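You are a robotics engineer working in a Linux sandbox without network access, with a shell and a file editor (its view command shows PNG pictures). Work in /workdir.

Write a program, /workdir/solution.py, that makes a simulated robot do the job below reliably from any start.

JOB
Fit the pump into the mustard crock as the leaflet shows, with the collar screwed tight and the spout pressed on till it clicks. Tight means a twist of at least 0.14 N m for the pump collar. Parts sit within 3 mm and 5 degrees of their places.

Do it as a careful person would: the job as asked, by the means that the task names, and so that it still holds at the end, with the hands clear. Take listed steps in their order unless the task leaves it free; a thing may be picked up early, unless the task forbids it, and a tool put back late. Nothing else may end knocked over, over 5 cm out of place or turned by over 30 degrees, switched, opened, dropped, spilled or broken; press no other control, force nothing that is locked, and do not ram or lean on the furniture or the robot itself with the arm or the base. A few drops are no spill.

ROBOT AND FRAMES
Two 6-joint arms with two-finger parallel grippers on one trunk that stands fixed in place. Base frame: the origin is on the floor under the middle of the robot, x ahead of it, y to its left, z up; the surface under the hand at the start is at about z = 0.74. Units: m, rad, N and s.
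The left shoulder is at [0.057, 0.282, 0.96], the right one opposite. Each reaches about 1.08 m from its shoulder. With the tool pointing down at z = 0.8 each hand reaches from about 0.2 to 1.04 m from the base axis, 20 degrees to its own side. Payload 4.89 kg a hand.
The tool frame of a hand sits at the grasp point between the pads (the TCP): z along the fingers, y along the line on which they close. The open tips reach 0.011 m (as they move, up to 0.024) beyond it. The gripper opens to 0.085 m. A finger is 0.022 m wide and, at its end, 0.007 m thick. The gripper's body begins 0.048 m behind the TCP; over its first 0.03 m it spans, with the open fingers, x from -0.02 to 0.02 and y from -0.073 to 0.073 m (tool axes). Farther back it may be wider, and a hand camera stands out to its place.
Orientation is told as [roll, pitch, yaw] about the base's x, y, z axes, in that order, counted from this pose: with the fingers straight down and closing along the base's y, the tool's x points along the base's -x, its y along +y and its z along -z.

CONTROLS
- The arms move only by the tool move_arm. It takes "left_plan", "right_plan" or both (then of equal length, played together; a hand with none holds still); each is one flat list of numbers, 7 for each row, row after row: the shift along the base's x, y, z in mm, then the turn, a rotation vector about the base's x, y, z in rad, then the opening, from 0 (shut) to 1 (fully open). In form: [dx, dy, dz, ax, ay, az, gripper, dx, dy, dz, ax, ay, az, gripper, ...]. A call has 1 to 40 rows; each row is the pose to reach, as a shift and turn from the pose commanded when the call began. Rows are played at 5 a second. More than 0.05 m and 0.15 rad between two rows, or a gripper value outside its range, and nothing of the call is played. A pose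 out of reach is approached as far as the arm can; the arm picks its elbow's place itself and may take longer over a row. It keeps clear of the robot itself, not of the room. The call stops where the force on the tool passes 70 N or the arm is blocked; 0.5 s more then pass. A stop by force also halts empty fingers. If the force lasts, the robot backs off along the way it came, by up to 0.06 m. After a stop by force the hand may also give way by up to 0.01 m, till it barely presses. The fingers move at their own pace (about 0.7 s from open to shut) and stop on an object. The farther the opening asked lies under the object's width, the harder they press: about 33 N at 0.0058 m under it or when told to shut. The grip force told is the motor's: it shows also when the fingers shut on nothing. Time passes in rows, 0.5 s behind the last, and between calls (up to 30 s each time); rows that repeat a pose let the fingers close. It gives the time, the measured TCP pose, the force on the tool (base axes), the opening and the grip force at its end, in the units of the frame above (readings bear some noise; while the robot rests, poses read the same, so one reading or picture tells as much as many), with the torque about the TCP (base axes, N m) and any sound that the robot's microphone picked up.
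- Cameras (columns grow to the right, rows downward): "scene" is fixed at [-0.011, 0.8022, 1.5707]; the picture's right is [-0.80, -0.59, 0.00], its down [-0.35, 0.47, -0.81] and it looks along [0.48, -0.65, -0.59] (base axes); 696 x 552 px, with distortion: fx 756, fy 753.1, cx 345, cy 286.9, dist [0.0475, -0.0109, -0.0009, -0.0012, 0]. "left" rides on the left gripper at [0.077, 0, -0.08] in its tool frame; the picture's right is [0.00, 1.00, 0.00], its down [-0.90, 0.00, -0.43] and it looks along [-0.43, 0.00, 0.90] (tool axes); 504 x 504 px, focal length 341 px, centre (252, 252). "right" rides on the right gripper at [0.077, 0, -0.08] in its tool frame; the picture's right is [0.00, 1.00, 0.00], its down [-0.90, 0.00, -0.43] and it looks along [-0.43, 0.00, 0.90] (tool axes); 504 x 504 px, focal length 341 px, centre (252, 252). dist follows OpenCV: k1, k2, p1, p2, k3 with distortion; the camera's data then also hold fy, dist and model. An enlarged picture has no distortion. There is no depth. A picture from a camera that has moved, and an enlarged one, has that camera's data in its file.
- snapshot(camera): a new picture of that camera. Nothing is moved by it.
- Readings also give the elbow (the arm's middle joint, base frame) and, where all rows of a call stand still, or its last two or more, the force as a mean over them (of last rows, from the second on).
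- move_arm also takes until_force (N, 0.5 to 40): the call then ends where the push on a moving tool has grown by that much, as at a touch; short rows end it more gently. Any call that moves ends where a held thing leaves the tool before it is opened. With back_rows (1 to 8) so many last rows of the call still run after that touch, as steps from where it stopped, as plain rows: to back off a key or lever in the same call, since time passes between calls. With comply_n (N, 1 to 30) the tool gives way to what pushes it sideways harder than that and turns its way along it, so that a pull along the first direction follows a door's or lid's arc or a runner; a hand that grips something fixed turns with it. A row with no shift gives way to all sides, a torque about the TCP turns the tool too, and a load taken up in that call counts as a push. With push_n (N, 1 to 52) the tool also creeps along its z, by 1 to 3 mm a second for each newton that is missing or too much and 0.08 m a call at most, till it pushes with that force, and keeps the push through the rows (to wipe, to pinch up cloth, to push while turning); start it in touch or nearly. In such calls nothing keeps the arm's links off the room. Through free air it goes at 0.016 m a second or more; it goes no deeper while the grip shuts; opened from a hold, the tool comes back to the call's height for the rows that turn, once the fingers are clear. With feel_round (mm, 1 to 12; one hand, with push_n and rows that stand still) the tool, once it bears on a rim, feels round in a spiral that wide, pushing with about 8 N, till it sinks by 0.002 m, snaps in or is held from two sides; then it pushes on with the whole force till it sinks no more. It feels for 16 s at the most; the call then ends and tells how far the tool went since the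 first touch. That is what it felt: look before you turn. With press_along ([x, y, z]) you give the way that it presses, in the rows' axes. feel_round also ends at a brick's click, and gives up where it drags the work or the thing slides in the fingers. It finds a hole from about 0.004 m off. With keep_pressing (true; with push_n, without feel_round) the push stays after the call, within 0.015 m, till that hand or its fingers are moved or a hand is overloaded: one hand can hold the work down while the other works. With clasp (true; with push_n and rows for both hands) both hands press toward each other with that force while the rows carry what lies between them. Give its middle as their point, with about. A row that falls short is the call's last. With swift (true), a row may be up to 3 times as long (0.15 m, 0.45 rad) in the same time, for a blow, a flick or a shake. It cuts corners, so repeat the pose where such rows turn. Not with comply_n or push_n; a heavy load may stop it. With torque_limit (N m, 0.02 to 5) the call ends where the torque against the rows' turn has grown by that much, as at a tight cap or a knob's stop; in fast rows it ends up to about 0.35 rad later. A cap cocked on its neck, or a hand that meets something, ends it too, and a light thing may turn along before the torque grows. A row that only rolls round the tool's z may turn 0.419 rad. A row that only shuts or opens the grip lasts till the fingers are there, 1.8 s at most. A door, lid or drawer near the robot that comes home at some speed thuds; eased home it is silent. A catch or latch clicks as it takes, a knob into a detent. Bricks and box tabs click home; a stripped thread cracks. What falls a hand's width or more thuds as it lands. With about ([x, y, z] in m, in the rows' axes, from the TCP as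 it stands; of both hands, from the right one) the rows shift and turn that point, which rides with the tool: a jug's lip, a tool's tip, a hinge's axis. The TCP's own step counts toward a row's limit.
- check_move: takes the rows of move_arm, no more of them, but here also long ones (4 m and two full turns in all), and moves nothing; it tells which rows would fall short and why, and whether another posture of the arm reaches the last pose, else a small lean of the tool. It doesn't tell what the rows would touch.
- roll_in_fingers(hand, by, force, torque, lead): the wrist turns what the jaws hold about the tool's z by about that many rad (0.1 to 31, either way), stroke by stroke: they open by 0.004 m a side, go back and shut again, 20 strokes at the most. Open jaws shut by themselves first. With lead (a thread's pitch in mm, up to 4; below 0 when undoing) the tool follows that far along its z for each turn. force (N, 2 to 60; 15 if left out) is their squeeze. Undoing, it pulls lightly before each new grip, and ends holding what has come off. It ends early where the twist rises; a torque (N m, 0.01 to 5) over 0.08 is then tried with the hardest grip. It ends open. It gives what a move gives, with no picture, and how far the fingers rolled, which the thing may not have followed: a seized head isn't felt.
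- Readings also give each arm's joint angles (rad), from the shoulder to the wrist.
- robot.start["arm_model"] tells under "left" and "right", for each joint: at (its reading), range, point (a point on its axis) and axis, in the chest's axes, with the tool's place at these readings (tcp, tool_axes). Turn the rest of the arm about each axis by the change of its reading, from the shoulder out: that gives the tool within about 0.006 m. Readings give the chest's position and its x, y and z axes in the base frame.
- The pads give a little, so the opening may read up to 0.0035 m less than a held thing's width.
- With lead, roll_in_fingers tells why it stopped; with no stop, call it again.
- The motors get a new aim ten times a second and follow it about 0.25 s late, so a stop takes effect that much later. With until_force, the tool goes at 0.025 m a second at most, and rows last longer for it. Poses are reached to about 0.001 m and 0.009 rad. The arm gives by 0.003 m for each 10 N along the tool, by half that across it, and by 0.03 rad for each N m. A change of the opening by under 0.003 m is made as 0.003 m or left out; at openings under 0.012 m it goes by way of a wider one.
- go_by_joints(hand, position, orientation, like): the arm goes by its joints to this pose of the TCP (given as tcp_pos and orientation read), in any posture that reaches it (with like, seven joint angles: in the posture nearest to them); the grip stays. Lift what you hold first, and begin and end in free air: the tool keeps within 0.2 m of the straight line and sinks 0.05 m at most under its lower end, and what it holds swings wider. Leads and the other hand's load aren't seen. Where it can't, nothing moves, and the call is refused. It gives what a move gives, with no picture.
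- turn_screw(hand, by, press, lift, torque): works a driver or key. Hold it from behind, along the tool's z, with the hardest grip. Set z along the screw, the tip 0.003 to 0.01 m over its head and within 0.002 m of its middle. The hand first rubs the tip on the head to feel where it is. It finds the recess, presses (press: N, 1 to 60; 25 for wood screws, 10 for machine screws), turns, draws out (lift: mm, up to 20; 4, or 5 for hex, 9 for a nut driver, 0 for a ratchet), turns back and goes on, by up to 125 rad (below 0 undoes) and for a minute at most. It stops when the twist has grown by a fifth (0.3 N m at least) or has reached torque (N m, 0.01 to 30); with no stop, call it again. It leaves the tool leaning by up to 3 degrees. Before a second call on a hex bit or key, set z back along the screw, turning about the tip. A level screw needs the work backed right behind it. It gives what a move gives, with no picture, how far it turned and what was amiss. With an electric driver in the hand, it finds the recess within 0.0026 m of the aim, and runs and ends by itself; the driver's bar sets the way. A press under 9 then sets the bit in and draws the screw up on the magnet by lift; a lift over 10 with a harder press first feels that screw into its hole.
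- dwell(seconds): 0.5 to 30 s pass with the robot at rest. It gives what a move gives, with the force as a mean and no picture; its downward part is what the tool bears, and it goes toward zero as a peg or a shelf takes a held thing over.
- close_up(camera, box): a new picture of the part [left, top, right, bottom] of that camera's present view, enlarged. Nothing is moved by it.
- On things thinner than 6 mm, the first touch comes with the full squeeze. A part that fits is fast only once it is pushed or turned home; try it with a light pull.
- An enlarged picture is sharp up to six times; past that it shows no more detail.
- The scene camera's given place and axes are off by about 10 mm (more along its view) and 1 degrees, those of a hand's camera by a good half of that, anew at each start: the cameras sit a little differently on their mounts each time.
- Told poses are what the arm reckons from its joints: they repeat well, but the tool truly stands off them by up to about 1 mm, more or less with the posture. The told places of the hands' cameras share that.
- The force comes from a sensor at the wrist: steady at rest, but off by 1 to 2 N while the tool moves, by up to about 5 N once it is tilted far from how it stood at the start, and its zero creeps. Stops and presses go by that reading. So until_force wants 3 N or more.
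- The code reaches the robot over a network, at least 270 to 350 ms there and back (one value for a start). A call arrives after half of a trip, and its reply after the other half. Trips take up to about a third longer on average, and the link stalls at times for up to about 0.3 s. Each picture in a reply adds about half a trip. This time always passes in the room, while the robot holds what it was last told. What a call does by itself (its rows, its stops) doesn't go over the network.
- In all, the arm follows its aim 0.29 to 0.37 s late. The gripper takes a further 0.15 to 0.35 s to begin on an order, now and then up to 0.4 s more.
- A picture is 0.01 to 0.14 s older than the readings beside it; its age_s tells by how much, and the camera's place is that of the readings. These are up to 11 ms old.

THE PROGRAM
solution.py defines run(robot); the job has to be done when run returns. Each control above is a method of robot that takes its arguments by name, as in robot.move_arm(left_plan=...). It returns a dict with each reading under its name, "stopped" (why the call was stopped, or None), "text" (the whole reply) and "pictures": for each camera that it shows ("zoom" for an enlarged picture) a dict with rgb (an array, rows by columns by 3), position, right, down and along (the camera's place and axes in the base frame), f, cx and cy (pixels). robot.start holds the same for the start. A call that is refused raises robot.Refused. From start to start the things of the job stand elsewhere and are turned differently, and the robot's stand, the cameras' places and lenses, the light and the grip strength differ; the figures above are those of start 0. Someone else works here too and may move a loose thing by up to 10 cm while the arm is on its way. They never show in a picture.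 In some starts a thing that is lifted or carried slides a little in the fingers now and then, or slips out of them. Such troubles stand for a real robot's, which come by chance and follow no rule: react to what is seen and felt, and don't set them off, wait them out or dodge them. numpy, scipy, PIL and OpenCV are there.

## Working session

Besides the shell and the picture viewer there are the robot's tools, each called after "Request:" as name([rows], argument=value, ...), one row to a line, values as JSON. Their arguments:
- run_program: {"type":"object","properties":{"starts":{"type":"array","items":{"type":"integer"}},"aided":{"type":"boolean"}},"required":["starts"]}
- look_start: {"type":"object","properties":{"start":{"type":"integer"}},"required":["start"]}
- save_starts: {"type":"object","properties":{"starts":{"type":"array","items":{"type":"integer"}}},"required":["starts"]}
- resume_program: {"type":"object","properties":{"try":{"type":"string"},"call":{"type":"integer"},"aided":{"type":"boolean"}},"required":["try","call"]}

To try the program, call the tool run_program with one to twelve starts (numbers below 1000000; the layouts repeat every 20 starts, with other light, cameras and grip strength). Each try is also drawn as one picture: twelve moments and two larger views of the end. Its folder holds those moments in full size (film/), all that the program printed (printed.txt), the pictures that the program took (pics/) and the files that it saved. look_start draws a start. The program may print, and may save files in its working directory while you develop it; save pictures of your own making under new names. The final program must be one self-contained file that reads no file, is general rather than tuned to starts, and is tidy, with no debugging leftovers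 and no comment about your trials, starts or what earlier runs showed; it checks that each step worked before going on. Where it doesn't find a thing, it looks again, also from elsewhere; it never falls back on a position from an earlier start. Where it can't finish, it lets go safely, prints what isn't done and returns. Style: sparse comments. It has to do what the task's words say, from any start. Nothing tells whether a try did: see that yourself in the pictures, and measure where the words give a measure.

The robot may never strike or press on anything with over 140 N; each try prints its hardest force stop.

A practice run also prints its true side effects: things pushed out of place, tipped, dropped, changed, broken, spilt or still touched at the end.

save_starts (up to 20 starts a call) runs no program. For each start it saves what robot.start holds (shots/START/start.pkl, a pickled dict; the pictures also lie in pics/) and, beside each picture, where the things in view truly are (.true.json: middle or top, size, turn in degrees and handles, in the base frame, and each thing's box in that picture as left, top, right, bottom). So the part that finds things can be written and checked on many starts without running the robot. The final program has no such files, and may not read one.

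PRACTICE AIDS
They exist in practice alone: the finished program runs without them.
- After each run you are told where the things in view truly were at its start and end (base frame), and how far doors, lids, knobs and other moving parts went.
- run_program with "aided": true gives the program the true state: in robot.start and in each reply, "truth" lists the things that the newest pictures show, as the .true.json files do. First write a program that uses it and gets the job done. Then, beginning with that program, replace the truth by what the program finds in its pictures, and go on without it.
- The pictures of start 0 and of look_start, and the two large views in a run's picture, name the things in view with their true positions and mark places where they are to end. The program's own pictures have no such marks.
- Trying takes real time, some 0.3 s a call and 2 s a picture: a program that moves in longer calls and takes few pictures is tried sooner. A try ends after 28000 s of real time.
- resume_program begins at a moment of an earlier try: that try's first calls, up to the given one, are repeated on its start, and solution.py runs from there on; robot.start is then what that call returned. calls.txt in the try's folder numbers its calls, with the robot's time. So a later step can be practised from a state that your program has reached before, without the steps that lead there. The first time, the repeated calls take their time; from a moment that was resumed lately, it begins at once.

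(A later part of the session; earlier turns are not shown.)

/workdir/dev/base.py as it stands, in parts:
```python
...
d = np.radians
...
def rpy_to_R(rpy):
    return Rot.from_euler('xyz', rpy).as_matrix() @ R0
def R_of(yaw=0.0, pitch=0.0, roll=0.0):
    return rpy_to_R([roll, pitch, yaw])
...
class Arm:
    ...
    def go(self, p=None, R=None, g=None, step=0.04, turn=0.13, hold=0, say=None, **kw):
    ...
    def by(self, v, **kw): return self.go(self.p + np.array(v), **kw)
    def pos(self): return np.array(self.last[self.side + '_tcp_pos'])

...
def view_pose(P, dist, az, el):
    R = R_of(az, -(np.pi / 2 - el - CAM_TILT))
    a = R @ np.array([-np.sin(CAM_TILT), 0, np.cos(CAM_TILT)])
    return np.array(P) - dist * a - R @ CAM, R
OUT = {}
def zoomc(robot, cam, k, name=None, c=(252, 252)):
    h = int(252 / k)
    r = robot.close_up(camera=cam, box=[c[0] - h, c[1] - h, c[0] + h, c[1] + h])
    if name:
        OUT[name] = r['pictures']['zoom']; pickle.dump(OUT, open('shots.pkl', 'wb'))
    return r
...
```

View /tmp/a.png

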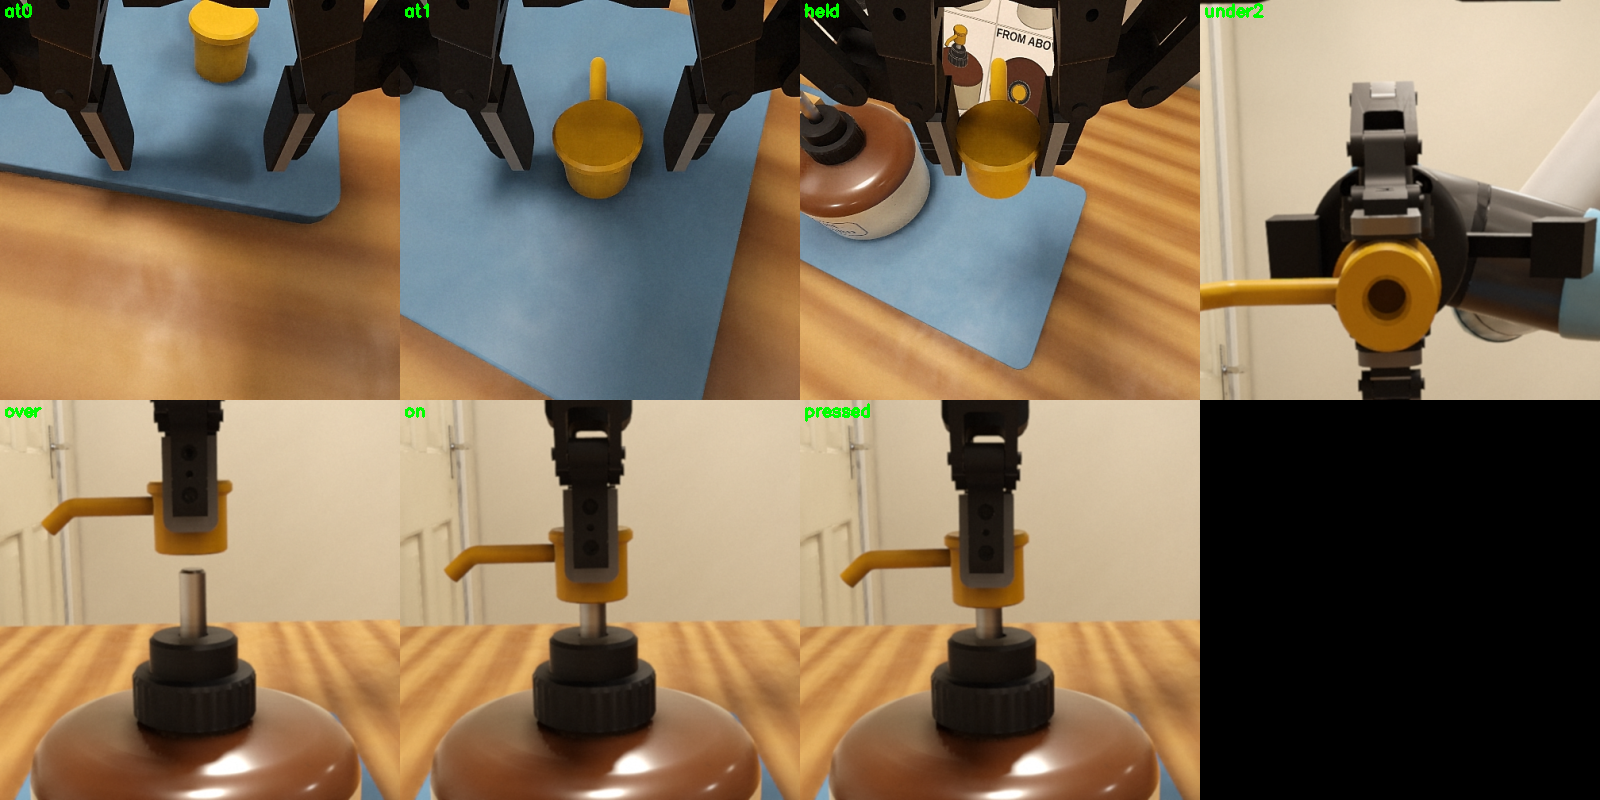

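```bash
cd /workdir; python3 -c "
from PIL import Image
import pickle
W=Image.new('RGB',(252*8,200*5))
for k in range(20):
    s=pickle.load(open(f'shots/{k}/start.pkl','rb'))
    for j,c in enumerate(['left','right']):
        p=s['pictures'][c]
        im=Image.fromarray(p['rgb']).rotate(180).crop((0,104,504,504)).resize((252,200),Image.LANCZOS)
        i=2*k+j
        W.paste(im,((i%8)*252,(i//8)*200))
    print(k,[(p['f'],p['rgb'].shape[:2],p.get('model')) for c,p in s['pictures'].items()])
W.save('/tmp/a.png')
" | head -8
```

```text
0 [(756.0, (552, 696), 'radial'), (341.1, (504, 504), None), (341.1, (504, 504), None)]
1 [(749.0, (552, 696), 'radial'), (341.1, (504, 504), None), (341.1, (504, 504), None)]
2 [(756.0, (552, 696), 'radial'), (341.1, (504, 504), None), (341.1, (504, 504), None)]
3 [(689.6, (552, 696), 'radial'), (341.1, (504, 504), None), (341.1, (504, 504), None)]
4 [(756.0, (552, 696), 'radial'), (341.1, (504, 504), None), (341.1, (504, 504), None)]
5 [(617.9, (552, 696), 'radial'), (341.1, (504, 504), None), (341.1, (504, 504), None)]
6 [(756.0, (552, 696), 'radial'), (341.1, (504, 504), None), (341.1, (504, 504), None)]
7 [(756.0, (552, 696), 'radial'), (341.1, (504, 504), None), (341.1, (504, 504), None)]
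```

View /tmp/a.png

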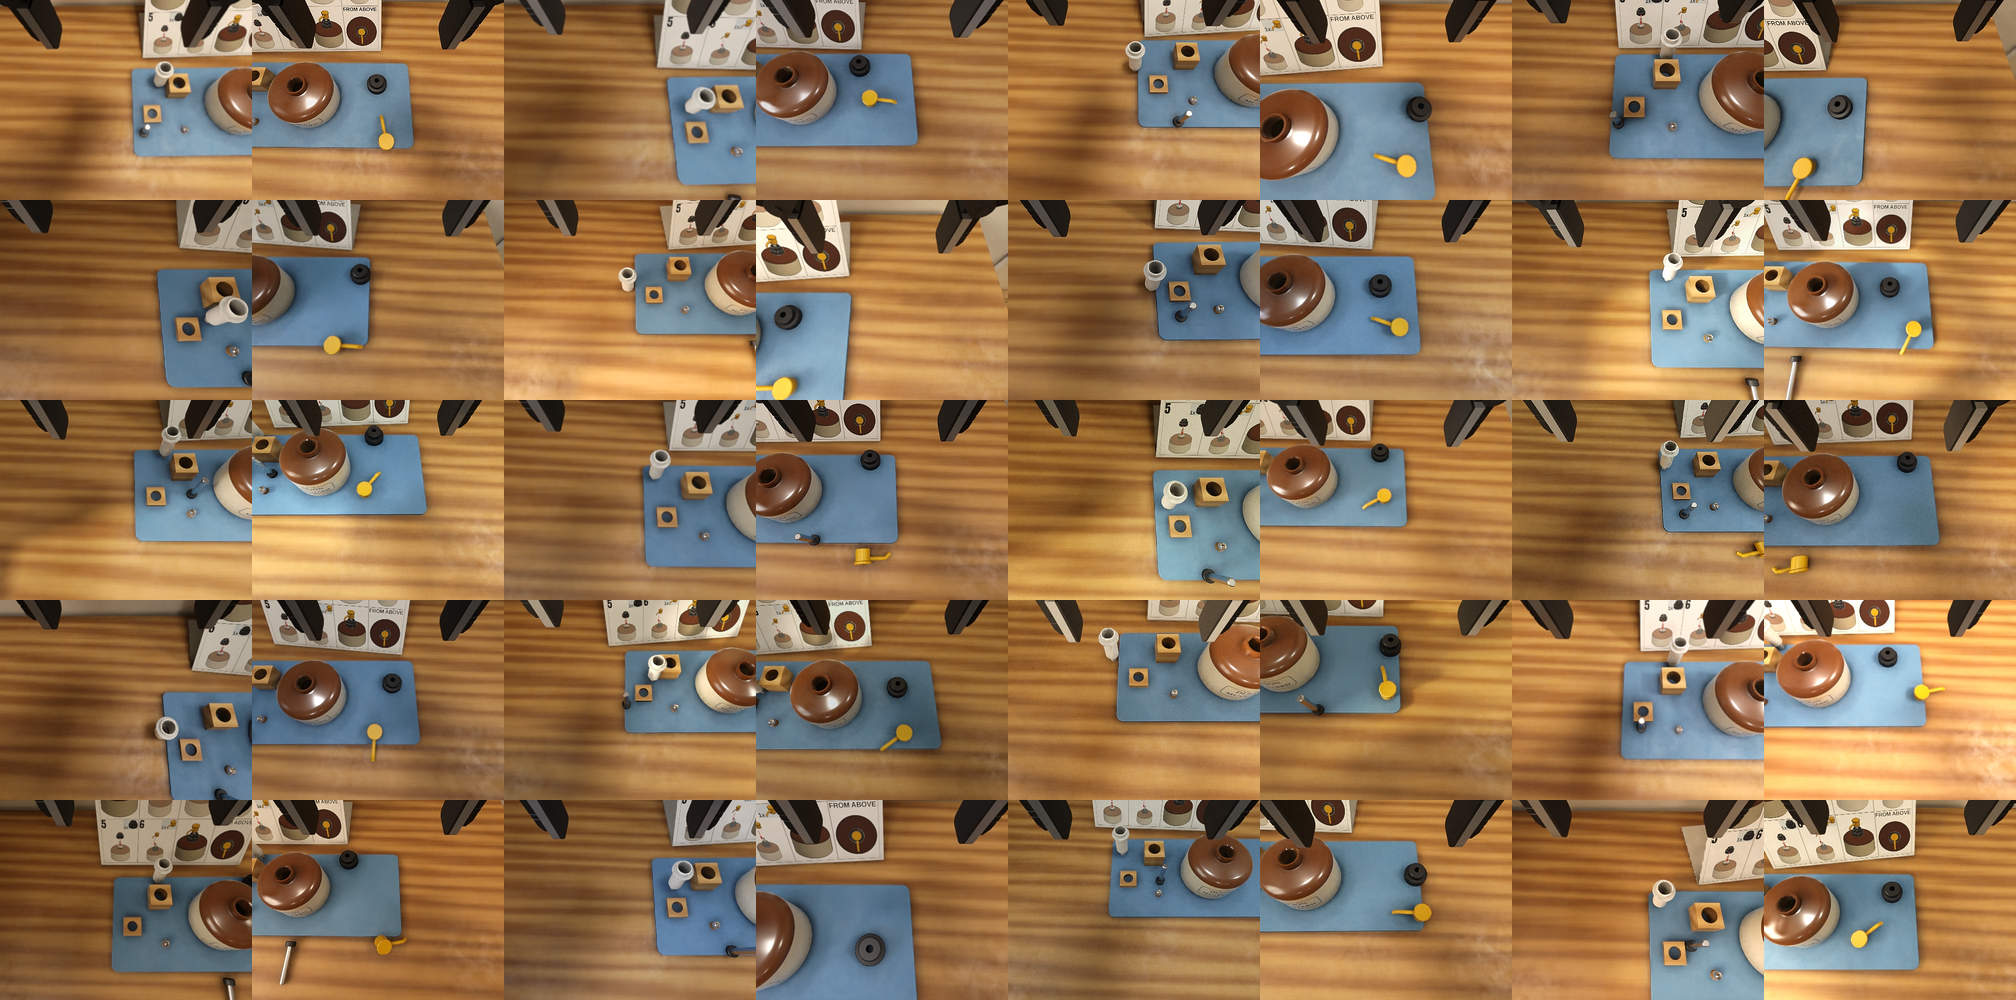

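```bash
cd /workdir && cat dev/base.py > solution.py; cat >> solution.py <<'EOF'

LOG = []
def log(*a): LOG.append(' '.join(str(x) for x in a)); open('log.txt', 'w').write('\n'.join(LOG) + '\n')
def run(robot):
    L, Rr = Arm(robot, 'left'), Arm(robot, 'right')
    known = {}
    def upd(r):
        for t in r['truth']: known[t['name']] = t
        return r
    upd(robot.start)
    def org(n):
        t = known[n]; c = np.array(t['centre'])
        if n == 'pump spout':
            a = d(t['yaw'] - 90); c = c - 0.0235 * np.array([np.cos(a), np.sin(a), 0])
        return c
    N = org('mustard crock')
    L.go([0.5, 0.33, 1.05], R_of()); upd(robot.snapshot(camera='left')); Rr.go([0.5, -0.33, 1.05], R_of()); upd(robot.snapshot(camera='right'))
    jobs = [('pump barrel', L, 0.6, 0.068, 0.896), ('valve ball', L, 0.4, 0.018, 0.909), ('pump plunger', L, 0.4, 0.05, 0.9225), ('pump collar', Rr, 0.9, 0.008, 0.888), ('pump spout', Rr, 0.7, 0.018, 0.938)]
    for n, A, g, dz, zend in jobs:
        if n not in known or known[n]['tilt'] > 5: log(n, 'skipped'); continue
        for k in range(3):
            B = org(n)
            best = None
            for yaw in (d([0, 30, -30, 60, -60, 85, -85]) if n != 'pump spout' else [(d(known[n]['yaw']) + np.pi) % np.pi - np.pi / 2]):
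                u = np.array([-np.sin(yaw), np.cos(yaw)]); m = 1
                for o in known:
                    if o != n and o not in ('blue prep board', 'mustard pump leaflet'):
                        for s in np.linspace(-0.06, 0.06, 7):
                            m = min(m, np.linalg.norm(org(o)[:2] - B[:2] - s * u) - known[o]['size'][0] / 2)
                m = min(m, 0.04) - 0.002 * abs(yaw)
                if best is None or m > best[0]: best = (m, yaw)
            A.go([B[0], B[1], 1.0], R_of(best[1]), g); upd(robot.snapshot(camera=A.side))
            upd(A.go([B[0], B[1], B[2] + dz], hold=2))
            if np.linalg.norm(org(n) - B) < 0.003: break
            log(n, 'MOVED', B, known[n]); A.by([0, 0, 0.15])
        if known[n]['tilt'] > 5: continue
        def st(tag, r):
            upd(r); t = known[n]
            rel = A.R.T @ (np.array(t['centre']) - A.pos())
            cur = (np.round(rel * 1000).astype(int), t['tilt'], round(t['yaw'] - np.degrees(r[A.side + '_orientation'][2])) % 360)
            log(n[-7:], tag, 'z', A.pos()[2], 'rel', *cur, 'gap', r[A.side + '_finger_gap'], r[A.side + '_gripper_force'], r['stopped'] and r['stopped'][:90], r.get('heard'))
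            return r[A.side + '_finger_gap'] > 0.006 and np.linalg.norm(rel) < 0.1 and not (r['stopped'] and 'force on' not in r['stopped'])
        ok = st('grip', A.go(g=0.0, hold=3))
        ok = ok and st('lift', A.go([B[0], B[1], 0.9 + dz * 1.9 + (0.08 if A is Rr else 0)], hold=1))
        ok = ok and st('carry', A.go([N[0], N[1], A.p[2]], hold=1))
        ok = ok and st('wait', A.go(hold=6))
        ok = ok and st('down', A.go([N[0], N[1], zend], until_force=6, step=0.005))
        if not ok:
            upd(robot.dwell(seconds=3)); A.go([A.p[0], A.p[1], 1.05], g=1.0); upd(robot.snapshot(camera='scene')); upd(robot.snapshot(camera=A.side)); log('LOST', known[n])
        else:
            upd(A.go(g=g, hold=2)); upd(A.by([0, 0, 0.08])); log('   END', known[n]['centre'], known[n]['tilt'])
        if n == 'pump plunger' or A is L: L.go([0.5, 0.33, 1.05], R_of())
    log('crock', known['mustard crock'])
EOF
```

```text
(no output)
```

Request:
run_program(starts=[100,102,103,104,106,110,112,113,115,119,120,122], aided=true)

```text
start 100: the program ran to its end; ended at 136 s after 61 calls; force stops 0; side effects: none; picture: runs/009_start100/film.png
truly, at the start (base frame, m): pump barrel middle [0.657, 0.18, 0.805], turned 132.0 degrees; valve ball middle [0.532, 0.125, 0.767], turned -90.0 degrees; pump plunger middle [0.526, 0.229, 0.798], turned -143.0 degrees; pump collar middle [0.638, -0.191, 0.769], turned 14.0 degrees; pump spout middle [0.509, -0.211, 0.767], turned 101.0 degrees; mustard crock middle [0.592, -0.015, 0.809], turned -90.0 degrees; blue prep board middle [0.592, -0.015, 0.771], turned -90.0 degrees; mustard pump leaflet middle [0.853, 0.009, 0.873], turned -89.0 degrees
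truly, at the end (base frame, m): pump plunger middle [0.592, -0.015, 0.873], turned -143.0 degrees; pump collar middle [0.592, -0.015, 0.881], turned 15.0 degrees; pump spout middle [0.615, -0.01, 0.921], turned 101.0 degrees; mustard crock middle [0.592, -0.015, 0.809], turned -90.0 degrees; blue prep board middle [0.592, -0.015, 0.771], turned -90.0 degrees; mustard pump leaflet middle [0.853, 0.009, 0.873], turned -89.0 degrees
ODD [ 0.592 -0.015  0.888] tcp_pos=[0.5917, -0.0148, 0.8883] orientation=[-0.007, 0.003, -0.525] force=[0.3, 0.3, 0.5] ft_torque=[-0.03, 0.05, 0.0] finger_gap=0.0561 gripper_force=29.8 stop=stopped in row 22 (right hand): the force on the tool changed by as much as was asked; the commanded pose now lies on the row's line, as far along as the tool got clock: 108.9 | stopped in row 22 (right hand): the force on the tool changed by as much as was asked; the commanded pose now lies on the row's line, as far along as the tool got

start 102: the program ran to its end; ended at 109 s after 55 calls; force stops 0; side effects: none; picture: runs/009_start102/film.png
truly, at the start (base frame, m): pump barrel middle [0.623, 0.262, 0.793], turned 62.0 degrees; valve ball middle [0.532, 0.125, 0.767], turned -90.0 degrees; pump plunger middle [0.483, 0.165, 0.798], turned -34.0 degrees; pump collar middle [0.643, -0.266, 0.769], turned -114.0 degrees; pump spout middle [0.539, -0.206, 0.767], turned 163.0 degrees; mustard crock middle [0.592, -0.015, 0.809], turned -90.0 degrees; blue prep board middle [0.592, -0.015, 0.771], turned -90.0 degrees; mustard pump leaflet middle [0.84, 0.032, 0.873], turned -86.0 degrees
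truly, at the end (base frame, m): pump barrel middle [0.639, 0.218, 0.77], turned 8.0 degrees; pump plunger middle [0.483, 0.166, 0.798], turned -34.0 degrees; pump collar middle [0.592, -0.015, 0.881], turned -121.0 degrees; pump spout middle [0.603, 0.002, 0.913], turned 151.0 degrees; mustard crock middle [0.592, -0.015, 0.809], turned -90.0 degrees; blue prep board middle [0.592, -0.015, 0.771], turned -90.0 degrees; mustard pump leaflet middle [0.84, 0.032, 0.873], turned -86.0 degrees
ODD [0.623  0.262  1.0292] tcp_pos=[0.623, 0.2616, 1.0053] orientation=[0.0, -0.002, 0.0] force=[-0.3, -0.3, 0.6] ft_torque=[0.06, -0.07, 0.0] finger_gap=0.0 gripper_force=22.7 stop=stopped in row 5 (left hand): the held thing left the tool; the commanded pose is now the measured one clock: 13.1 | stopped in row 5 (left hand): the held thing left the tool; the commanded pose is now the measured one
ODD [0.483 0.165 0.995] tcp_pos=[0.4828, 0.1655, 0.9773] orientation=[0.002, -0.004, -0.002] force=[0.3, 0.8, -0.2] ft_torque=[-0.13, 0.04, -0.01] finger_gap=0.0 gripper_force=21.4 stop=stopped in row 4 (left hand): the held thing left the tool; the commanded pose is now the measured one clock: 52.5 | stopped in row 4 (left hand): the held thing left the tool; the commanded pose is now the measured one

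start 103: the program ran to its end; ended at 131 s after 57 calls; force stops 0; side effects: none; picture: runs/009_start103/film.png
truly, at the start (base frame, m): pump barrel middle [0.691, 0.03, 0.805], turned 41.0 degrees; valve ball middle [0.532, 0.025, 0.767], turned -90.0 degrees; pump plunger middle [0.539, 0.138, 0.798], turned -131.0 degrees; pump collar middle [0.631, -0.326, 0.769], turned 65.0 degrees; pump spout middle [0.485, -0.263, 0.767], turned -113.0 degrees; mustard crock middle [0.592, -0.115, 0.809], turned -90.0 degrees
truly, at the end (base frame, m): pump plunger middle [0.592, -0.116, 0.873], turned -131.0 degrees; pump collar middle [0.592, -0.115, 0.881], turned 64.0 degrees; pump spout middle [0.571, -0.106, 0.921], turned -113.0 degrees; mustard crock middle [0.592, -0.115, 0.809], turned -90.0 degrees; blue prep board middle [0.592, -0.115, 0.771], turned -90.0 degrees; mustard pump leaflet middle [0.833, -0.061, 0.873], turned -90.0 degrees
ODD [ 0.592 -0.115  0.938] tcp_pos=[0.5922, -0.1149, 0.9399] orientation=[-0.002, -0.002, -0.402] force=[-0.1, -0.2, 0.6] ft_torque=[0.03, -0.02, 0.01] finger_gap=0.0357 gripper_force=37.3 stop=stopped in row 16 (right hand): the force on the tool changed by as much as was asked; the commanded pose now lies on the row's line, as far along as the tool got clock: 126.3 | stopped in row 16 (right hand): the force on the tool changed by as much as was asked; the commanded pose now lies on the row's line, as far along as the tool got

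start 104: the program ran to its end; ended at 124 s after 57 calls; force stops 0; side effects: none; picture: runs/009_start104/film.png
truly, at the start (base frame, m): pump barrel middle [0.642, 0.207, 0.805], turned -90.0 degrees; valve ball middle [0.582, 0.175, 0.767], turned -90.0 degrees; pump plunger middle [0.536, 0.155, 0.798], turned 54.0 degrees; pump collar middle [0.702, -0.21, 0.769], turned -171.0 degrees; pump spout middle [0.522, -0.182, 0.767], turned -3.0 degrees; mustard crock middle [0.642, 0.035, 0.809], turned -90.0 degrees; blue prep board middle [0.642, 0.035, 0.771], turned -90.0 degrees
truly, at the end (base frame, m): pump barrel middle [0.642, 0.035, 0.828], turned -91.0 degrees; pump plunger middle [0.642, 0.035, 0.873], turned 54.0 degrees; pump collar middle [0.642, 0.035, 0.881], turned -171.0 degrees; pump spout middle [0.641, 0.011, 0.921], turned -3.0 degrees; mustard crock middle [0.642, 0.035, 0.809], turned -90.0 degrees; blue prep board middle [0.642, 0.035, 0.771], turned -90.0 degrees; mustard pump leaflet middle [0.905, 0.022, 0.873], turned -95.0 degrees
ODD [0.642 0.035 0.888] tcp_pos=[0.6419, 0.0347, 0.8881] orientation=[0.0, 0.002, 0.0] force=[0.1, -1.2, 0.2] ft_torque=[0.04, 0.06, 0.0] finger_gap=0.0554 gripper_force=35.7 stop=stopped in row 22 (right hand): the force on the tool changed by as much as was asked; the commanded pose now lies on the row's line, as far along as the tool got clock: 97.0 | stopped in row 22 (right hand): the force on the tool changed by as much as was asked; the commanded pose now lies on the row's line, as far along as the tool got
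ODD [0.642 0.035 0.938] tcp_pos=[0.6416, 0.0354, 0.9396] orientation=[0.0, -0.002, 1.516] force=[0.1, -0.6, 0.5] ft_torque=[0.1, 0.0, -0.01] finger_gap=0.0356 gripper_force=35.6 stop=stopped in row 16 (right hand): the force on the tool changed by as much as was asked; the commanded pose now lies on the row's line, as far along as the tool got clock: 120.5 | stopped in row 16 (right hand): the force on the tool changed by as much as was asked; the commanded pose now lies on the row's line, as far along as the tool got

start 106: the program ran to its end; ended at 118 s after 57 calls; force stops 0; side effects: none; picture: runs/009_start106/film.png
truly, at the start (base frame, m): pump barrel middle [0.588, 0.365, 0.793], turned -71.0 degrees; valve ball middle [0.532, 0.225, 0.767], turned -90.0 degrees; pump plunger middle [0.518, 0.307, 0.798], turned 73.0 degrees; pump collar middle [0.623, -0.097, 0.769], turned -159.0 degrees; pump spout middle [0.532, -0.117, 0.767], turned 160.0 degrees; mustard crock middle [0.592, 0.085, 0.809], turned -90.0 degrees; blue prep board middle [0.592, 0.085, 0.771], turned -90.0 degrees; mustard pump leaflet middle [0.849, 0.13, 0.873], turned -94.0 degrees
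truly, at the end (base frame, m): pump plunger middle [0.592, 0.085, 0.873], turned 73.0 degrees; pump collar middle [0.592, 0.085, 0.881], turned -159.0 degrees; pump spout middle [0.6, 0.107, 0.921], turned 160.0 degrees; mustard crock middle [0.592, 0.085, 0.809], turned -90.0 degrees; blue prep board middle [0.592, 0.085, 0.771], turned -90.0 degrees; mustard pump leaflet middle [0.849, 0.13, 0.873], turned -94.0 degrees
ODD [0.592 0.085 0.938] tcp_pos=[0.5924, 0.0851, 0.9394] orientation=[-0.002, -0.002, 1.223] force=[-0.4, -0.7, 1.1] ft_torque=[0.06, -0.05, 0.02] finger_gap=0.0356 gripper_force=27.3 stop=stopped in row 16 (right hand): the force on the tool changed by as much as was asked; the commanded pose now lies on the row's line, as far along as the tool got clock: 114.2 | stopped in row 16 (right hand): the force on the tool changed by as much as was asked; the commanded pose now lies on the row's line, as far along as the tool got

start 110: the program ran to its end; ended at 132 s after 61 calls; force stops 0; side effects: none; picture: runs/009_start110/film.png
truly, at the start (base frame, m): pump barrel middle [0.67, 0.278, 0.805], turned -176.0 degrees; valve ball middle [0.582, 0.175, 0.767], turned -90.0 degrees; pump plunger middle [0.53, 0.209, 0.798], turned -1.0 degrees; pump collar middle [0.738, -0.16, 0.769], turned -13.0 degrees; pump spout middle [0.586, -0.154, 0.767], turned -151.0 degrees; mustard crock middle [0.642, 0.035, 0.809], turned -90.0 degrees; blue prep board middle [0.642, 0.035, 0.771], turned -90.0 degrees
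truly, at the end (base frame, m): pump barrel middle [0.642, 0.035, 0.828], turned 180.0 degrees; pump plunger middle [0.643, 0.035, 0.873], turned -1.0 degrees; pump collar middle [0.642, 0.035, 0.881], turned -12.0 degrees; pump spout middle [0.631, 0.056, 0.921], turned -150.0 degrees; mustard crock middle [0.642, 0.035, 0.809], turned -90.0 degrees; blue prep board middle [0.642, 0.035, 0.771], turned -90.0 degrees; mustard pump leaflet middle [0.897, 0.082, 0.873], turned -91.0 degrees
ODD [0.642 0.035 0.896] tcp_pos=[0.6423, 0.0348, 0.9002] orientation=[-0.002, 0.0, 0.0] force=[0.3, 0.1, 1.3] ft_torque=[-0.04, 0.01, 0.01] finger_gap=0.03 gripper_force=30.1 stop=stopped in row 27 (left hand): the force on the tool changed by as much as was asked; the commanded pose now lies on the row's line, as far along as the tool got clock: 25.3 | stopped in row 27 (left hand): the force on the tool changed by as much as was asked; the commanded pose now lies on the row's line, as far along as the tool got
ODD [0.642 0.035 0.888] tcp_pos=[0.6421, 0.035, 0.8888] orientation=[0.0, 0.0, 0.0] force=[-0.4, -0.1, 0.4] ft_torque=[0.0, -0.04, 0.0] finger_gap=0.056 gripper_force=29.2 stop=stopped in row 22 (right hand): the force on the tool changed by as much as was asked; the commanded pose now lies on the row's line, as far along as the tool got clock: 105.4 | stopped in row 22 (right hand): the force on the tool changed by as much as was asked; the commanded pose now lies on the row's line, as far along as the tool got

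start 112: the program ran to its end; ended at 123 s after 57 calls; force stops 0; side effects: none; picture: runs/009_start112/film.png
truly, at the start (base frame, m): pump barrel middle [0.609, 0.268, 0.793], turned 118.0 degrees; valve ball middle [0.532, 0.125, 0.767], turned -90.0 degrees; pump plunger middle [0.486, 0.154, 0.798], turned -95.0 degrees; pump collar middle [0.633, -0.218, 0.769], turned 104.0 degrees; pump spout middle [0.476, -0.168, 0.767], turned -94.0 degrees; mustard crock middle [0.592, -0.015, 0.809], turned -90.0 degrees; blue prep board middle [0.592, -0.015, 0.771], turned -90.0 degrees
truly, at the end (base frame, m): pump barrel middle [0.592, -0.015, 0.828], turned 120.0 degrees; pump plunger middle [0.592, -0.016, 0.873], turned -99.0 degrees; pump collar middle [0.592, -0.015, 0.881], turned 103.0 degrees; pump spout middle [0.569, -0.016, 0.921], turned -89.0 degrees; mustard crock middle [0.592, -0.015, 0.809], turned -90.0 degrees; blue prep board middle [0.592, -0.015, 0.771], turned -90.0 degrees; mustard pump leaflet middle [0.854, -0.054, 0.873], turned -96.0 degrees
ODD [ 0.592 -0.015  0.938] tcp_pos=[0.592, -0.0153, 0.9485] orientation=[0.003, 0.003, -0.067] force=[-0.1, -0.5, 0.1] ft_torque=[0.06, -0.01, -0.02] finger_gap=0.0351 gripper_force=36.5 stop=stopped in row 16 (right hand): the force on the tool changed by as much as was asked; the commanded pose now lies on the row's line, as far along as the tool got clock: 119.7 | stopped in row 16 (right hand): the force on the tool changed by as much as was asked; the commanded pose now lies on the row's line, as far along as the tool got

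start 113: the program ran to its end; ended at 124 s after 57 calls; force stops 0; side effects: none; picture: runs/009_start113/film.png
truly, at the start (base frame, m): pump barrel middle [0.617, 0.177, 0.805], turned -46.0 degrees; valve ball middle [0.532, 0.125, 0.767], turned -90.0 degrees; pump plunger middle [0.542, 0.251, 0.798], turned 167.0 degrees; pump collar middle [0.624, -0.184, 0.769], turned -22.0 degrees; pump spout middle [0.492, -0.175, 0.767], turned -146.0 degrees; mustard crock middle [0.592, -0.015, 0.809], turned -90.0 degrees; blue prep board middle [0.592, -0.015, 0.771], turned -90.0 degrees; mustard pump leaflet middle [0.849, 0.107, 0.873], turned -85.0 degrees
truly, at the end (base frame, m): pump plunger middle [0.592, -0.015, 0.873], turned 167.0 degrees; pump collar middle [0.592, -0.015, 0.881], turned -32.0 degrees; pump spout middle [0.579, 0.005, 0.921], turned -146.0 degrees; mustard crock middle [0.592, -0.015, 0.809], turned -90.0 degrees; blue prep board middle [0.592, -0.015, 0.771], turned -90.0 degrees; mustard pump leaflet middle [0.849, 0.107, 0.873], turned -85.0 degrees

start 115: the program ran to its end; ended at 125 s after 57 calls; force stops 0; side effects: none; picture: runs/009_start115/film.png
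truly, at the start (base frame, m): pump barrel middle [0.75, 0.176, 0.805], turned 93.0 degrees; valve ball middle [0.582, 0.175, 0.767], turned -90.0 degrees; pump plunger middle [0.587, 0.26, 0.798], turned -172.0 degrees; pump collar middle [0.71, -0.14, 0.769], turned -54.0 degrees; pump spout middle [0.605, -0.247, 0.767], turned 12.0 degrees; mustard crock middle [0.642, 0.035, 0.809], turned -90.0 degrees; blue prep board middle [0.642, 0.035, 0.771], turned -90.0 degrees
truly, at the end (base frame, m): pump plunger middle [0.642, 0.035, 0.873], turned -172.0 degrees; pump collar middle [0.642, 0.035, 0.881], turned -54.0 degrees; pump spout middle [0.646, 0.012, 0.921], turned 13.0 degrees; mustard crock middle [0.642, 0.035, 0.809], turned -90.0 degrees; blue prep board middle [0.642, 0.035, 0.771], turned -90.0 degrees; mustard pump leaflet middle [0.903, 0.052, 0.873], turned -88.0 degrees
ODD [0.642 0.035 0.888] tcp_pos=[0.6419, 0.0348, 0.8886] orientation=[0.0, -0.002, 0.002] force=[-0.2, 0.4, 0.8] ft_torque=[-0.05, 0.02, 0.02] finger_gap=0.0553 gripper_force=30.7 stop=stopped in row 22 (right hand): the force on the tool changed by as much as was asked; the commanded pose now lies on the row's line, as far along as the tool got clock: 97.7 | stopped in row 22 (right hand): the force on the tool changed by as much as was asked; the commanded pose now lies on the row's line, as far along as the tool got
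ODD [0.642 0.035 0.938] tcp_pos=[0.6417, 0.0353, 0.9392] orientation=[0.002, 0.002, -1.365] force=[0.5, -0.5, -0.1] ft_torque=[0.07, 0.08, 0.01] finger_gap=0.0356 gripper_force=30.4 stop=stopped in row 16 (right hand): the force on the tool changed by as much as was asked; the commanded pose now lies on the row's line, as far along as the tool got clock: 121.0 | stopped in row 16 (right hand): the force on the tool changed by as much as was asked; the commanded pose now lies on the row's line, as far along as the tool got

start 119: the program ran to its end; ended at 133 s after 57 calls; force stops 0; side effects: none; picture: runs/009_start119/film.png
truly, at the start (base frame, m): pump barrel middle [0.679, 0.232, 0.805], turned 6.0 degrees; valve ball middle [0.532, 0.125, 0.767], turned -90.0 degrees; pump plunger middle [0.586, 0.167, 0.798], turned 76.0 degrees; pump collar middle [0.654, -0.223, 0.769], turned 93.0 degrees; pump spout middle [0.549, -0.167, 0.767], turned 38.0 degrees; mustard crock middle [0.592, -0.015, 0.809], turned -90.0 degrees; blue prep board middle [0.592, -0.015, 0.771], turned -90.0 degrees; mustard pump leaflet middle [0.851, -0.072, 0.873], turned -83.0 degrees
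truly, at the end (base frame, m): pump barrel middle [0.592, -0.014, 0.828], turned 0.0 degrees; pump plunger middle [0.592, -0.015, 0.873], turned 79.0 degrees; pump collar middle [0.592, -0.015, 0.881], turned 90.0 degrees; pump spout middle [0.606, -0.033, 0.921], turned 38.0 degrees; mustard crock middle [0.592, -0.015, 0.809], turned -90.0 degrees; blue prep board middle [0.592, -0.015, 0.771], turned -90.0 degrees; mustard pump leaflet middle [0.851, -0.072, 0.873], turned -83.0 degrees
ODD [ 0.592 -0.015  0.896] tcp_pos=[0.5923, -0.0152, 0.8989] orientation=[0.0, 0.0, 0.0] force=[-0.2, -0.3, 0.8] ft_torque=[0.04, 0.0, -0.01] finger_gap=0.0304 gripper_force=41.3 stop=stopped in row 27 (left hand): the force on the tool changed by as much as was asked; the commanded pose now lies on the row's line, as far along as the tool got clock: 27.2 | stopped in row 27 (left hand): the force on the tool changed by as much as was asked; the commanded pose now lies on the row's line, as far along as the tool got
ODD [ 0.592  -0.015   0.9225] tcp_pos=[0.5921, -0.0149, 0.9392] orientation=[0.002, -0.001, -0.002] force=[0.2, -0.2, 0.6] ft_torque=[0.01, -0.02, 0.0] finger_gap=0.0115 gripper_force=41.7 stop=stopped in row 14 (left hand): the force on the tool changed by as much as was asked; the commanded pose now lies on the row's line, as far along as the tool got clock: 77.0 | stopped in row 14 (left hand): the force on the tool changed by as much as was asked; the commanded pose now lies on the row's line, as far along as the tool got
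ODD [ 0.592 -0.015  0.938] tcp_pos=[0.5921, -0.0149, 0.9396] orientation=[0.0, 0.0, -0.905] force=[-0.2, -0.6, 1.2] ft_torque=[0.08, 0.0, 0.01] finger_gap=0.0357 gripper_force=42.0 stop=stopped in row 16 (right hand): the force on the tool changed by as much as was asked; the commanded pose now lies on the row's line, as far along as the tool got clock: 128.6 | stopped in row 16 (right hand): the force on the tool changed by as much as was asked; the commanded pose now lies on the row's line, as far along as the tool got

start 120: the program ran to its end; ended at 135 s after 65 calls; force stops 0; side effects: none; picture: runs/009_start120/film.png
truly, at the start (base frame, m): pump barrel middle [0.657, 0.18, 0.805], turned 132.0 degrees; valve ball middle [0.532, 0.125, 0.767], turned -90.0 degrees; pump plunger middle [0.526, 0.229, 0.798], turned -143.0 degrees; pump collar middle [0.638, -0.191, 0.769], turned 14.0 degrees; pump spout middle [0.509, -0.21, 0.767], turned 101.0 degrees; mustard crock middle [0.592, -0.015, 0.809], turned -90.0 degrees; blue prep board middle [0.592, -0.015, 0.771], turned -90.0 degrees; mustard pump leaflet middle [0.853, 0.009, 0.873], turned -89.0 degrees
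truly, at the end (base frame, m): pump plunger middle [0.592, -0.015, 0.873], turned -143.0 degrees; pump collar middle [0.592, -0.015, 0.881], turned 14.0 degrees; pump spout middle [0.615, -0.01, 0.921], turned 101.0 degrees; mustard crock middle [0.592, -0.015, 0.809], turned -90.0 degrees; blue prep board middle [0.592, -0.015, 0.771], turned -90.0 degrees; mustard pump leaflet middle [0.853, 0.009, 0.873], turned -89.0 degrees
ODD [ 0.592 -0.015  0.888] tcp_pos=[0.5914, -0.0147, 0.8883] orientation=[0.0, 0.0, -0.526] force=[0.0, 0.6, 0.6] ft_torque=[-0.05, 0.06, 0.03] finger_gap=0.056 gripper_force=22.4 stop=stopped in row 22 (right hand): the force on the tool changed by as much as was asked; the commanded pose now lies on the row's line, as far along as the tool got clock: 109.4 | stopped in row 22 (right hand): the force on the tool changed by as much as was asked; the commanded pose now lies on the row's line, as far along as the tool got
ODD [ 0.592 -0.015  0.938] tcp_pos=[0.5924, -0.0154, 0.9398] orientation=[0.002, 0.0, 0.194] force=[0.3, -0.5, 1.9] ft_torque=[0.02, 0.07, 0.02] finger_gap=0.0356 gripper_force=23.0 stop=stopped in row 16 (right hand): the force on the tool changed by as much as was asked; the commanded pose now lies on the row's line, as far along as the tool got clock: 131.2 | stopped in row 16 (right hand): the force on the tool changed by as much as was asked; the commanded pose now lies on the row's line, as far along as the tool got

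start 122: the program ran to its end; ended at 111 s after 56 calls; force stops 0; side effects: none; picture: runs/009_start122/film.png
truly, at the start (base frame, m): pump barrel middle [0.623, 0.262, 0.793], turned 62.0 degrees; valve ball middle [0.532, 0.125, 0.767], turned -90.0 degrees; pump plunger middle [0.483, 0.165, 0.798], turned -34.0 degrees; pump collar middle [0.643, -0.266, 0.769], turned -114.0 degrees; pump spout middle [0.539, -0.206, 0.767], turned 163.0 degrees; mustard crock middle [0.592, -0.015, 0.809], turned -90.0 degrees; mustard pump leaflet middle [0.84, 0.032, 0.873], turned -86.0 degrees; blue prep board middle [0.592, -0.015, 0.771], turned -90.0 degrees
truly, at the end (base frame, m): pump barrel middle [0.624, 0.265, 0.793], turned 67.0 degrees; pump plunger middle [0.591, -0.021, 0.826], turned -29.0 degrees; pump collar middle [0.592, -0.015, 0.881], turned -116.0 degrees; pump spout middle [0.6, 0.004, 0.913], turned 168.0 degrees; mustard crock middle [0.592, -0.015, 0.809], turned -90.0 degrees; blue prep board middle [0.592, -0.015, 0.771], turned -90.0 degrees; mustard pump leaflet middle [0.84, 0.032, 0.873], turned -86.0 degrees
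ODD [0.623  0.262  1.0292] tcp_pos=[0.6227, 0.2617, 1.0136] orientation=[0.0, -0.002, 0.0] force=[0.4, -0.8, -0.5] ft_torque=[0.11, 0.08, 0.01] finger_gap=0.0 gripper_force=22.6 stop=stopped in row 5 (left hand): the held thing left the tool; the commanded pose is now the measured one clock: 12.4 | stopped in row 5 (left hand): the held thing left the tool; the commanded pose is now the measured one
ODD [ 0.592 -0.015  0.888] tcp_pos=[0.5914, -0.0147, 0.8882] orientation=[0.0, 0.0, 0.002] force=[0.7, 0.9, 1.0] ft_torque=[-0.06, 0.1, 0.02] finger_gap=0.0548 gripper_force=26.8 stop=stopped in row 22 (right hand): the force on the tool changed by as much as was asked; the commanded pose now lies on the row's line, as far along as the tool got clock: 85.5 | stopped in row 22 (right hand): the force on the tool changed by as much as was asked; the commanded pose now lies on the row's line, as far along as the tool got
```

```bash
cd /workdir; cat > dev/ev.py <<'EOF'
import sys,glob,re
for f in sorted(glob.glob(f'runs/{sys.argv[1]}_*/log.txt')):
    print('==',f.split('/')[1])
    prev=None
    for l in open(f):
        l=l.strip()
        m=re.search(r'rel \[(.*?)\] (\d+) (\d+)',l)
        if m:
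            v=[int(x) for x in m.group(1).split()]+[int(m.group(2)),int(m.group(3))]
            if ' grip ' in l: prev=v; continue
            if max(abs(a-b) for a,b in zip(v[:4],prev[:4]))>1 or abs((v[4]-prev[4]+180)%360-180)>2: print('  ',prev,'->',l[:110])
            prev=v
        elif 'MOVED' in l or 'LOST' in l: print('  ',re.sub(r"'size.*?\], |'name': |, 'box.*|'foot_top_z'",'',l))
EOF
python3 dev/ev.py 009
```

```text
== 009_start100
   pump collar MOVED [ 0.638 -0.191  0.769] {'pump collar', 'centre': [0.623, -0.172, 0.769], 'yaw': 15.0, 'tilt': 0, : [0.752, 0.787]}
== 009_start102
   [0, 0, 68, 0, 62] -> barrel lift z 1.0053 rel [-10 -45 235] 85 9 gap 0.0 22.7 stopped in row 5 (left hand): the held thing left the
   LOST {'pump barrel', 'centre': [0.639, 0.218, 0.77], 'yaw': 8.0, 'tilt': 85, : [0.741, 0.799]}
   [0, 0, 50, 0, 326] -> plunger lift z 0.9773 rel [  1   0 179] 0 326 gap 0.0 21.4 stopped in row 4 (left hand): the held thing left t
   LOST {'pump plunger', 'centre': [0.483, 0.166, 0.798], 'yaw': -34.0, 'tilt': 0, : [0.752, 0.844]}
   [0, 1, 7, 1, 245] -> collar lift z 0.9956 rel [0 0 8] 0 239 gap 0.0542 26.1 None None
   [-23, 1, 18, 0, 90] -> p spout carry z 1.0146 rel [-23  -2  18] 4 87 gap 0.0357 27.5 None None
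   [-23, -2, 18, 4, 87] -> p spout down z 0.9385 rel [-23  -4  17] 5 81 gap 0.0347 27.8 None None
== 009_start103
== 009_start104
== 009_start106
== 009_start110
   [0, 0, 67, 0, 184] -> barrel carry z 1.029 rel [ 0  0 72] 0 180 gap 0.03 29.9 None None
   pump collar MOVED [ 0.738 -0.16   0.769] {'pump collar', 'centre': [0.675, -0.181, 0.769], 'yaw': -12.0, 'tilt': 0, : [0.752, 0.787]}
== 009_start112
   [0, 0, 50, 0, 264] -> plunger down z 0.9236 rel [ 0  1 51] 0 261 gap 0.012 36.6 None None
   [23, 0, 18, 0, 270] -> p spout carry z 1.014 rel [24  0 17] 6 273 gap 0.0351 37.0 None None
== 009_start113
   [0, 0, 8, 0, 308] -> collar lift z 0.995 rel [0 0 8] 0 298 gap 0.0544 43.5 None None
== 009_start115
== 009_start119
   [0, 0, 67, 0, 6] -> barrel lift z 1.0292 rel [ 0  0 70] 0 4 gap 0.0304 42.0 None None
   [0, 0, 19, 1, 210] -> ve ball carry z 0.9346 rel [ 0  0 17] 1 210 gap 0.0155 42.3 None None
   [0, 0, 51, 0, 75] -> plunger lift z 0.9953 rel [ 0  0 63] 1 78 gap 0.0115 41.9 None None
   [0, 0, 63, 1, 78] -> plunger carry z 0.9947 rel [ 0  0 67] 1 79 gap 0.0115 41.3 None None
   [0, 0, 7, 1, 92] -> collar lift z 0.9948 rel [0 1 3] 0 90 gap 0.054 40.2 None None
   [0, 1, 3, 0, 90] -> collar carry z 0.9947 rel [ 0  0 -4] 0 90 gap 0.054 38.9 None None
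== 009_start120
   pump collar MOVED [ 0.638 -0.191  0.769] {'pump collar', 'centre': [0.646, -0.172, 0.769], 'yaw': 14.0, 'tilt': 0, : [0.752, 0.787]}
   pump collar MOVED [ 0.646 -0.172  0.769] {'pump collar', 'centre': [0.645, -0.175, 0.769], 'yaw': 14.0, 'tilt': 0, : [0.752, 0.787]}
== 009_start122
   [0, 0, 67, 0, 62] -> barrel lift z 1.0136 rel [ -1   1 219] 1 67 gap 0.0 22.6 stopped in row 5 (left hand): the held thing left the
   LOST {'pump barrel', 'centre': [0.624, 0.265, 0.793], 'yaw': 67.0, 'tilt': 0, : [0.74, 0.847]}
   [-24, 0, 18, 0, 90] -> p spout lift z 1.0144 rel [-23   0  18] 5 93 gap 0.0353 27.9 None None
```

```bash
cd /workdir
cat dev/base.py > solution.py; cat >> solution.py <<'EOF'

def run(robot):
    L, Rr = Arm(robot, 'left'), Arm(robot, 'right')
    p, R = np.array([0.434, 0.2625, 0.87]), R_of(-0.35, -0.815)
    for p, R in ((p, R), (np.array([0.5, -0.19, 1.1]), R_of()), (np.array([0.5, 0.2, 1.0]), R_of())):
        rows = L.rows(p, R, 1.0)
        r = robot.check_move(left_plan=[float(v) for row in rows for v in row])
        print({k: v for k, v in r.items() if k != 'pictures'})
    T = np.array([0.56, 0.0, 0.98])
    p, R = view_pose(T + [0, 0, 0.05], 0.36, d(90), d(0))
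    Rr.go([0.5, -0.3, 1.1]); Rr.go(p, R, hold=2)
    L.go(T, R_of(0), hold=2)
    def shot(name, k):
        r = zoomc(robot, 'right', k); OUT[name] = dict(r['pictures']['zoom'], read={k: v for k, v in L.last.items() if k != 'pictures'}); pickle.dump(OUT, open('shots.pkl', 'wb'))
    shot('side', 2); shot('side_wide', 1)
    L.go(R=R_of(d(90)), hold=2)
    for g in (1.0, 0.6, 0.3, 0.0):
        L.go(g=g, hold=4); shot(f'front{g}', 2)
        OUT[f'own{g}'] = dict(robot.snapshot(camera='left')['pictures']['left'], read={k: v for k, v in L.last.items() if k != 'pictures'})
    L.go(R=R_of(0), hold=2); shot('side0', 2)
    L.go(R=R_of(d(-90)), hold=2); shot('back', 2)
EOF
```

```text
(no output)
```

Request:
run_program(starts=[16])

```text
start 16: the program ran to its end; ended at 39 s after 25 calls; force stops 0; side effects: none; picture: runs/010_start16/film.png
truly, at the start (base frame, m): pump barrel middle [0.698, 0.132, 0.805], turned -53.0 degrees; valve ball middle [0.532, 0.125, 0.767], turned -90.0 degrees; pump plunger middle [0.413, -0.009, 0.749], turned -99.0 degrees; pump collar middle [0.686, -0.136, 0.769], turned 74.0 degrees; pump spout middle [0.458, -0.259, 0.756], turned 1.0 degrees; mustard crock middle [0.592, -0.015, 0.809], turned -90.0 degrees; mustard pump leaflet middle [0.852, 0.085, 0.873], turned -90.0 degrees; blue prep board middle [0.592, -0.015, 0.771], turned -90.0 degrees
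truly, at the end (base frame, m): pump barrel middle [0.698, 0.132, 0.805], turned -53.0 degrees; valve ball middle [0.532, 0.125, 0.767], turned -90.0 degrees; pump plunger middle [0.413, -0.009, 0.749], turned -99.0 degrees; pump collar middle [0.686, -0.136, 0.769], turned 74.0 degrees; pump spout middle [0.458, -0.259, 0.756], turned 1.0 degrees; mustard crock middle [0.592, -0.015, 0.809], turned -90.0 degrees; blue prep board middle [0.592, -0.015, 0.771], turned -90.0 degrees; mustard pump leaflet middle [0.852, 0.085, 0.873], turned -90.0 degrees
{'stopped': None, 'text': "left hand would fall short: row 8 (row 8: the arm would meet the robot's body; short by 0.029 m and 0.087 rad; another posture of the arm reaches the last pose)", 'left hand would fall short': "row 8 (row 8: the arm would meet the robot's body; short by 0.029 m and 0.087 rad; another posture of the arm reaches the last pose)"}
{'stopped': None, 'text': 'left hand would fall short: row 10, 11 (row 10: the arm would meet the other arm; short by 0.005 m and 0.0 rad; no clear posture reaches the last pose from here; it does with the tool turned by [-0.262, 0.0, 0.0] rad about the base axes)', 'left hand would fall short': 'row 10, 11 (row 10: the arm would meet the other arm; short by 0.005 m and 0.0 rad; no clear posture reaches the last pose from here; it does with the tool turned by [-0.262, 0.0, 0.0] rad about the base axes)'}
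{'stopped': None, 'text': 'every row is in reach', 'every row is in reach': ''}
```

```bash
cd /workdir && cat > dev/grid.py <<'EOF'
import pickle,sys,cv2,numpy as np
sys.path.insert(0,'dev')
from base import *
o=pickle.load(open('runs/010_start16/shots.pkl','rb'))
ims=[]
for n in ['side','front1.0','front0.6','front0.3','front0.0','side_wide']:
    p=o[n]; rd=p['read']; R=rpy_to_R(rd['left_orientation']); t=np.array(rd['left_tcp_pos'])
    im=np.clip((p['rgb'][:,:,::-1]/255.)**0.55*255,0,255).astype(np.uint8)
    ax=0 if n.startswith('side') else 1
    S=3.0 if n!='side_wide' else 1.8; W=620 if n!='side_wide' else 620
    a,z=np.meshgrid((np.arange(W)-W/2)/S,(np.arange(560)-560)/S+35)
    P=np.zeros(a.shape+(3,));P[...,ax]=a/1000;P[...,2]=z/1000
    D=P@R.T+t-p['position']; zz=D@p['along']
    u=p['cx']+p['f']*(D@p['right'])/zz-0.5; v=p['cy']+p['f']*(D@p['down'])/zz-0.5
    w=cv2.remap(im,u.astype(np.float32),v.astype(np.float32),cv2.INTER_CUBIC)
    g=w.copy()
    for k in range(-200,201,20):
        x=int(k*S+W/2); cv2.line(g,(x,0),(x,560),(0,255,0),1); cv2.putText(w,str(k),(x-10,12),0,0.35,(255,0,0),1)
    for k in range(-300,41,20):
        y=int((k-35)*S+560); cv2.line(g,(0,y),(W,y),(0,255,0),1); cv2.putText(w,str(k),(2,y-2),0,0.35,(255,0,0),1)
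    w=cv2.addWeighted(w,0.75,g,0.25,0); cv2.putText(w,n+' gap %.4f'%rd['left_finger_gap'],(200,550),0,0.6,(0,0,255),2)
    ims.append(w)
cv2.imwrite('/tmp/a.png',np.vstack([np.hstack(ims[:3]),np.hstack(ims[3:])]))
EOF
python3 dev/grid.py
```

```text
(no output)
```

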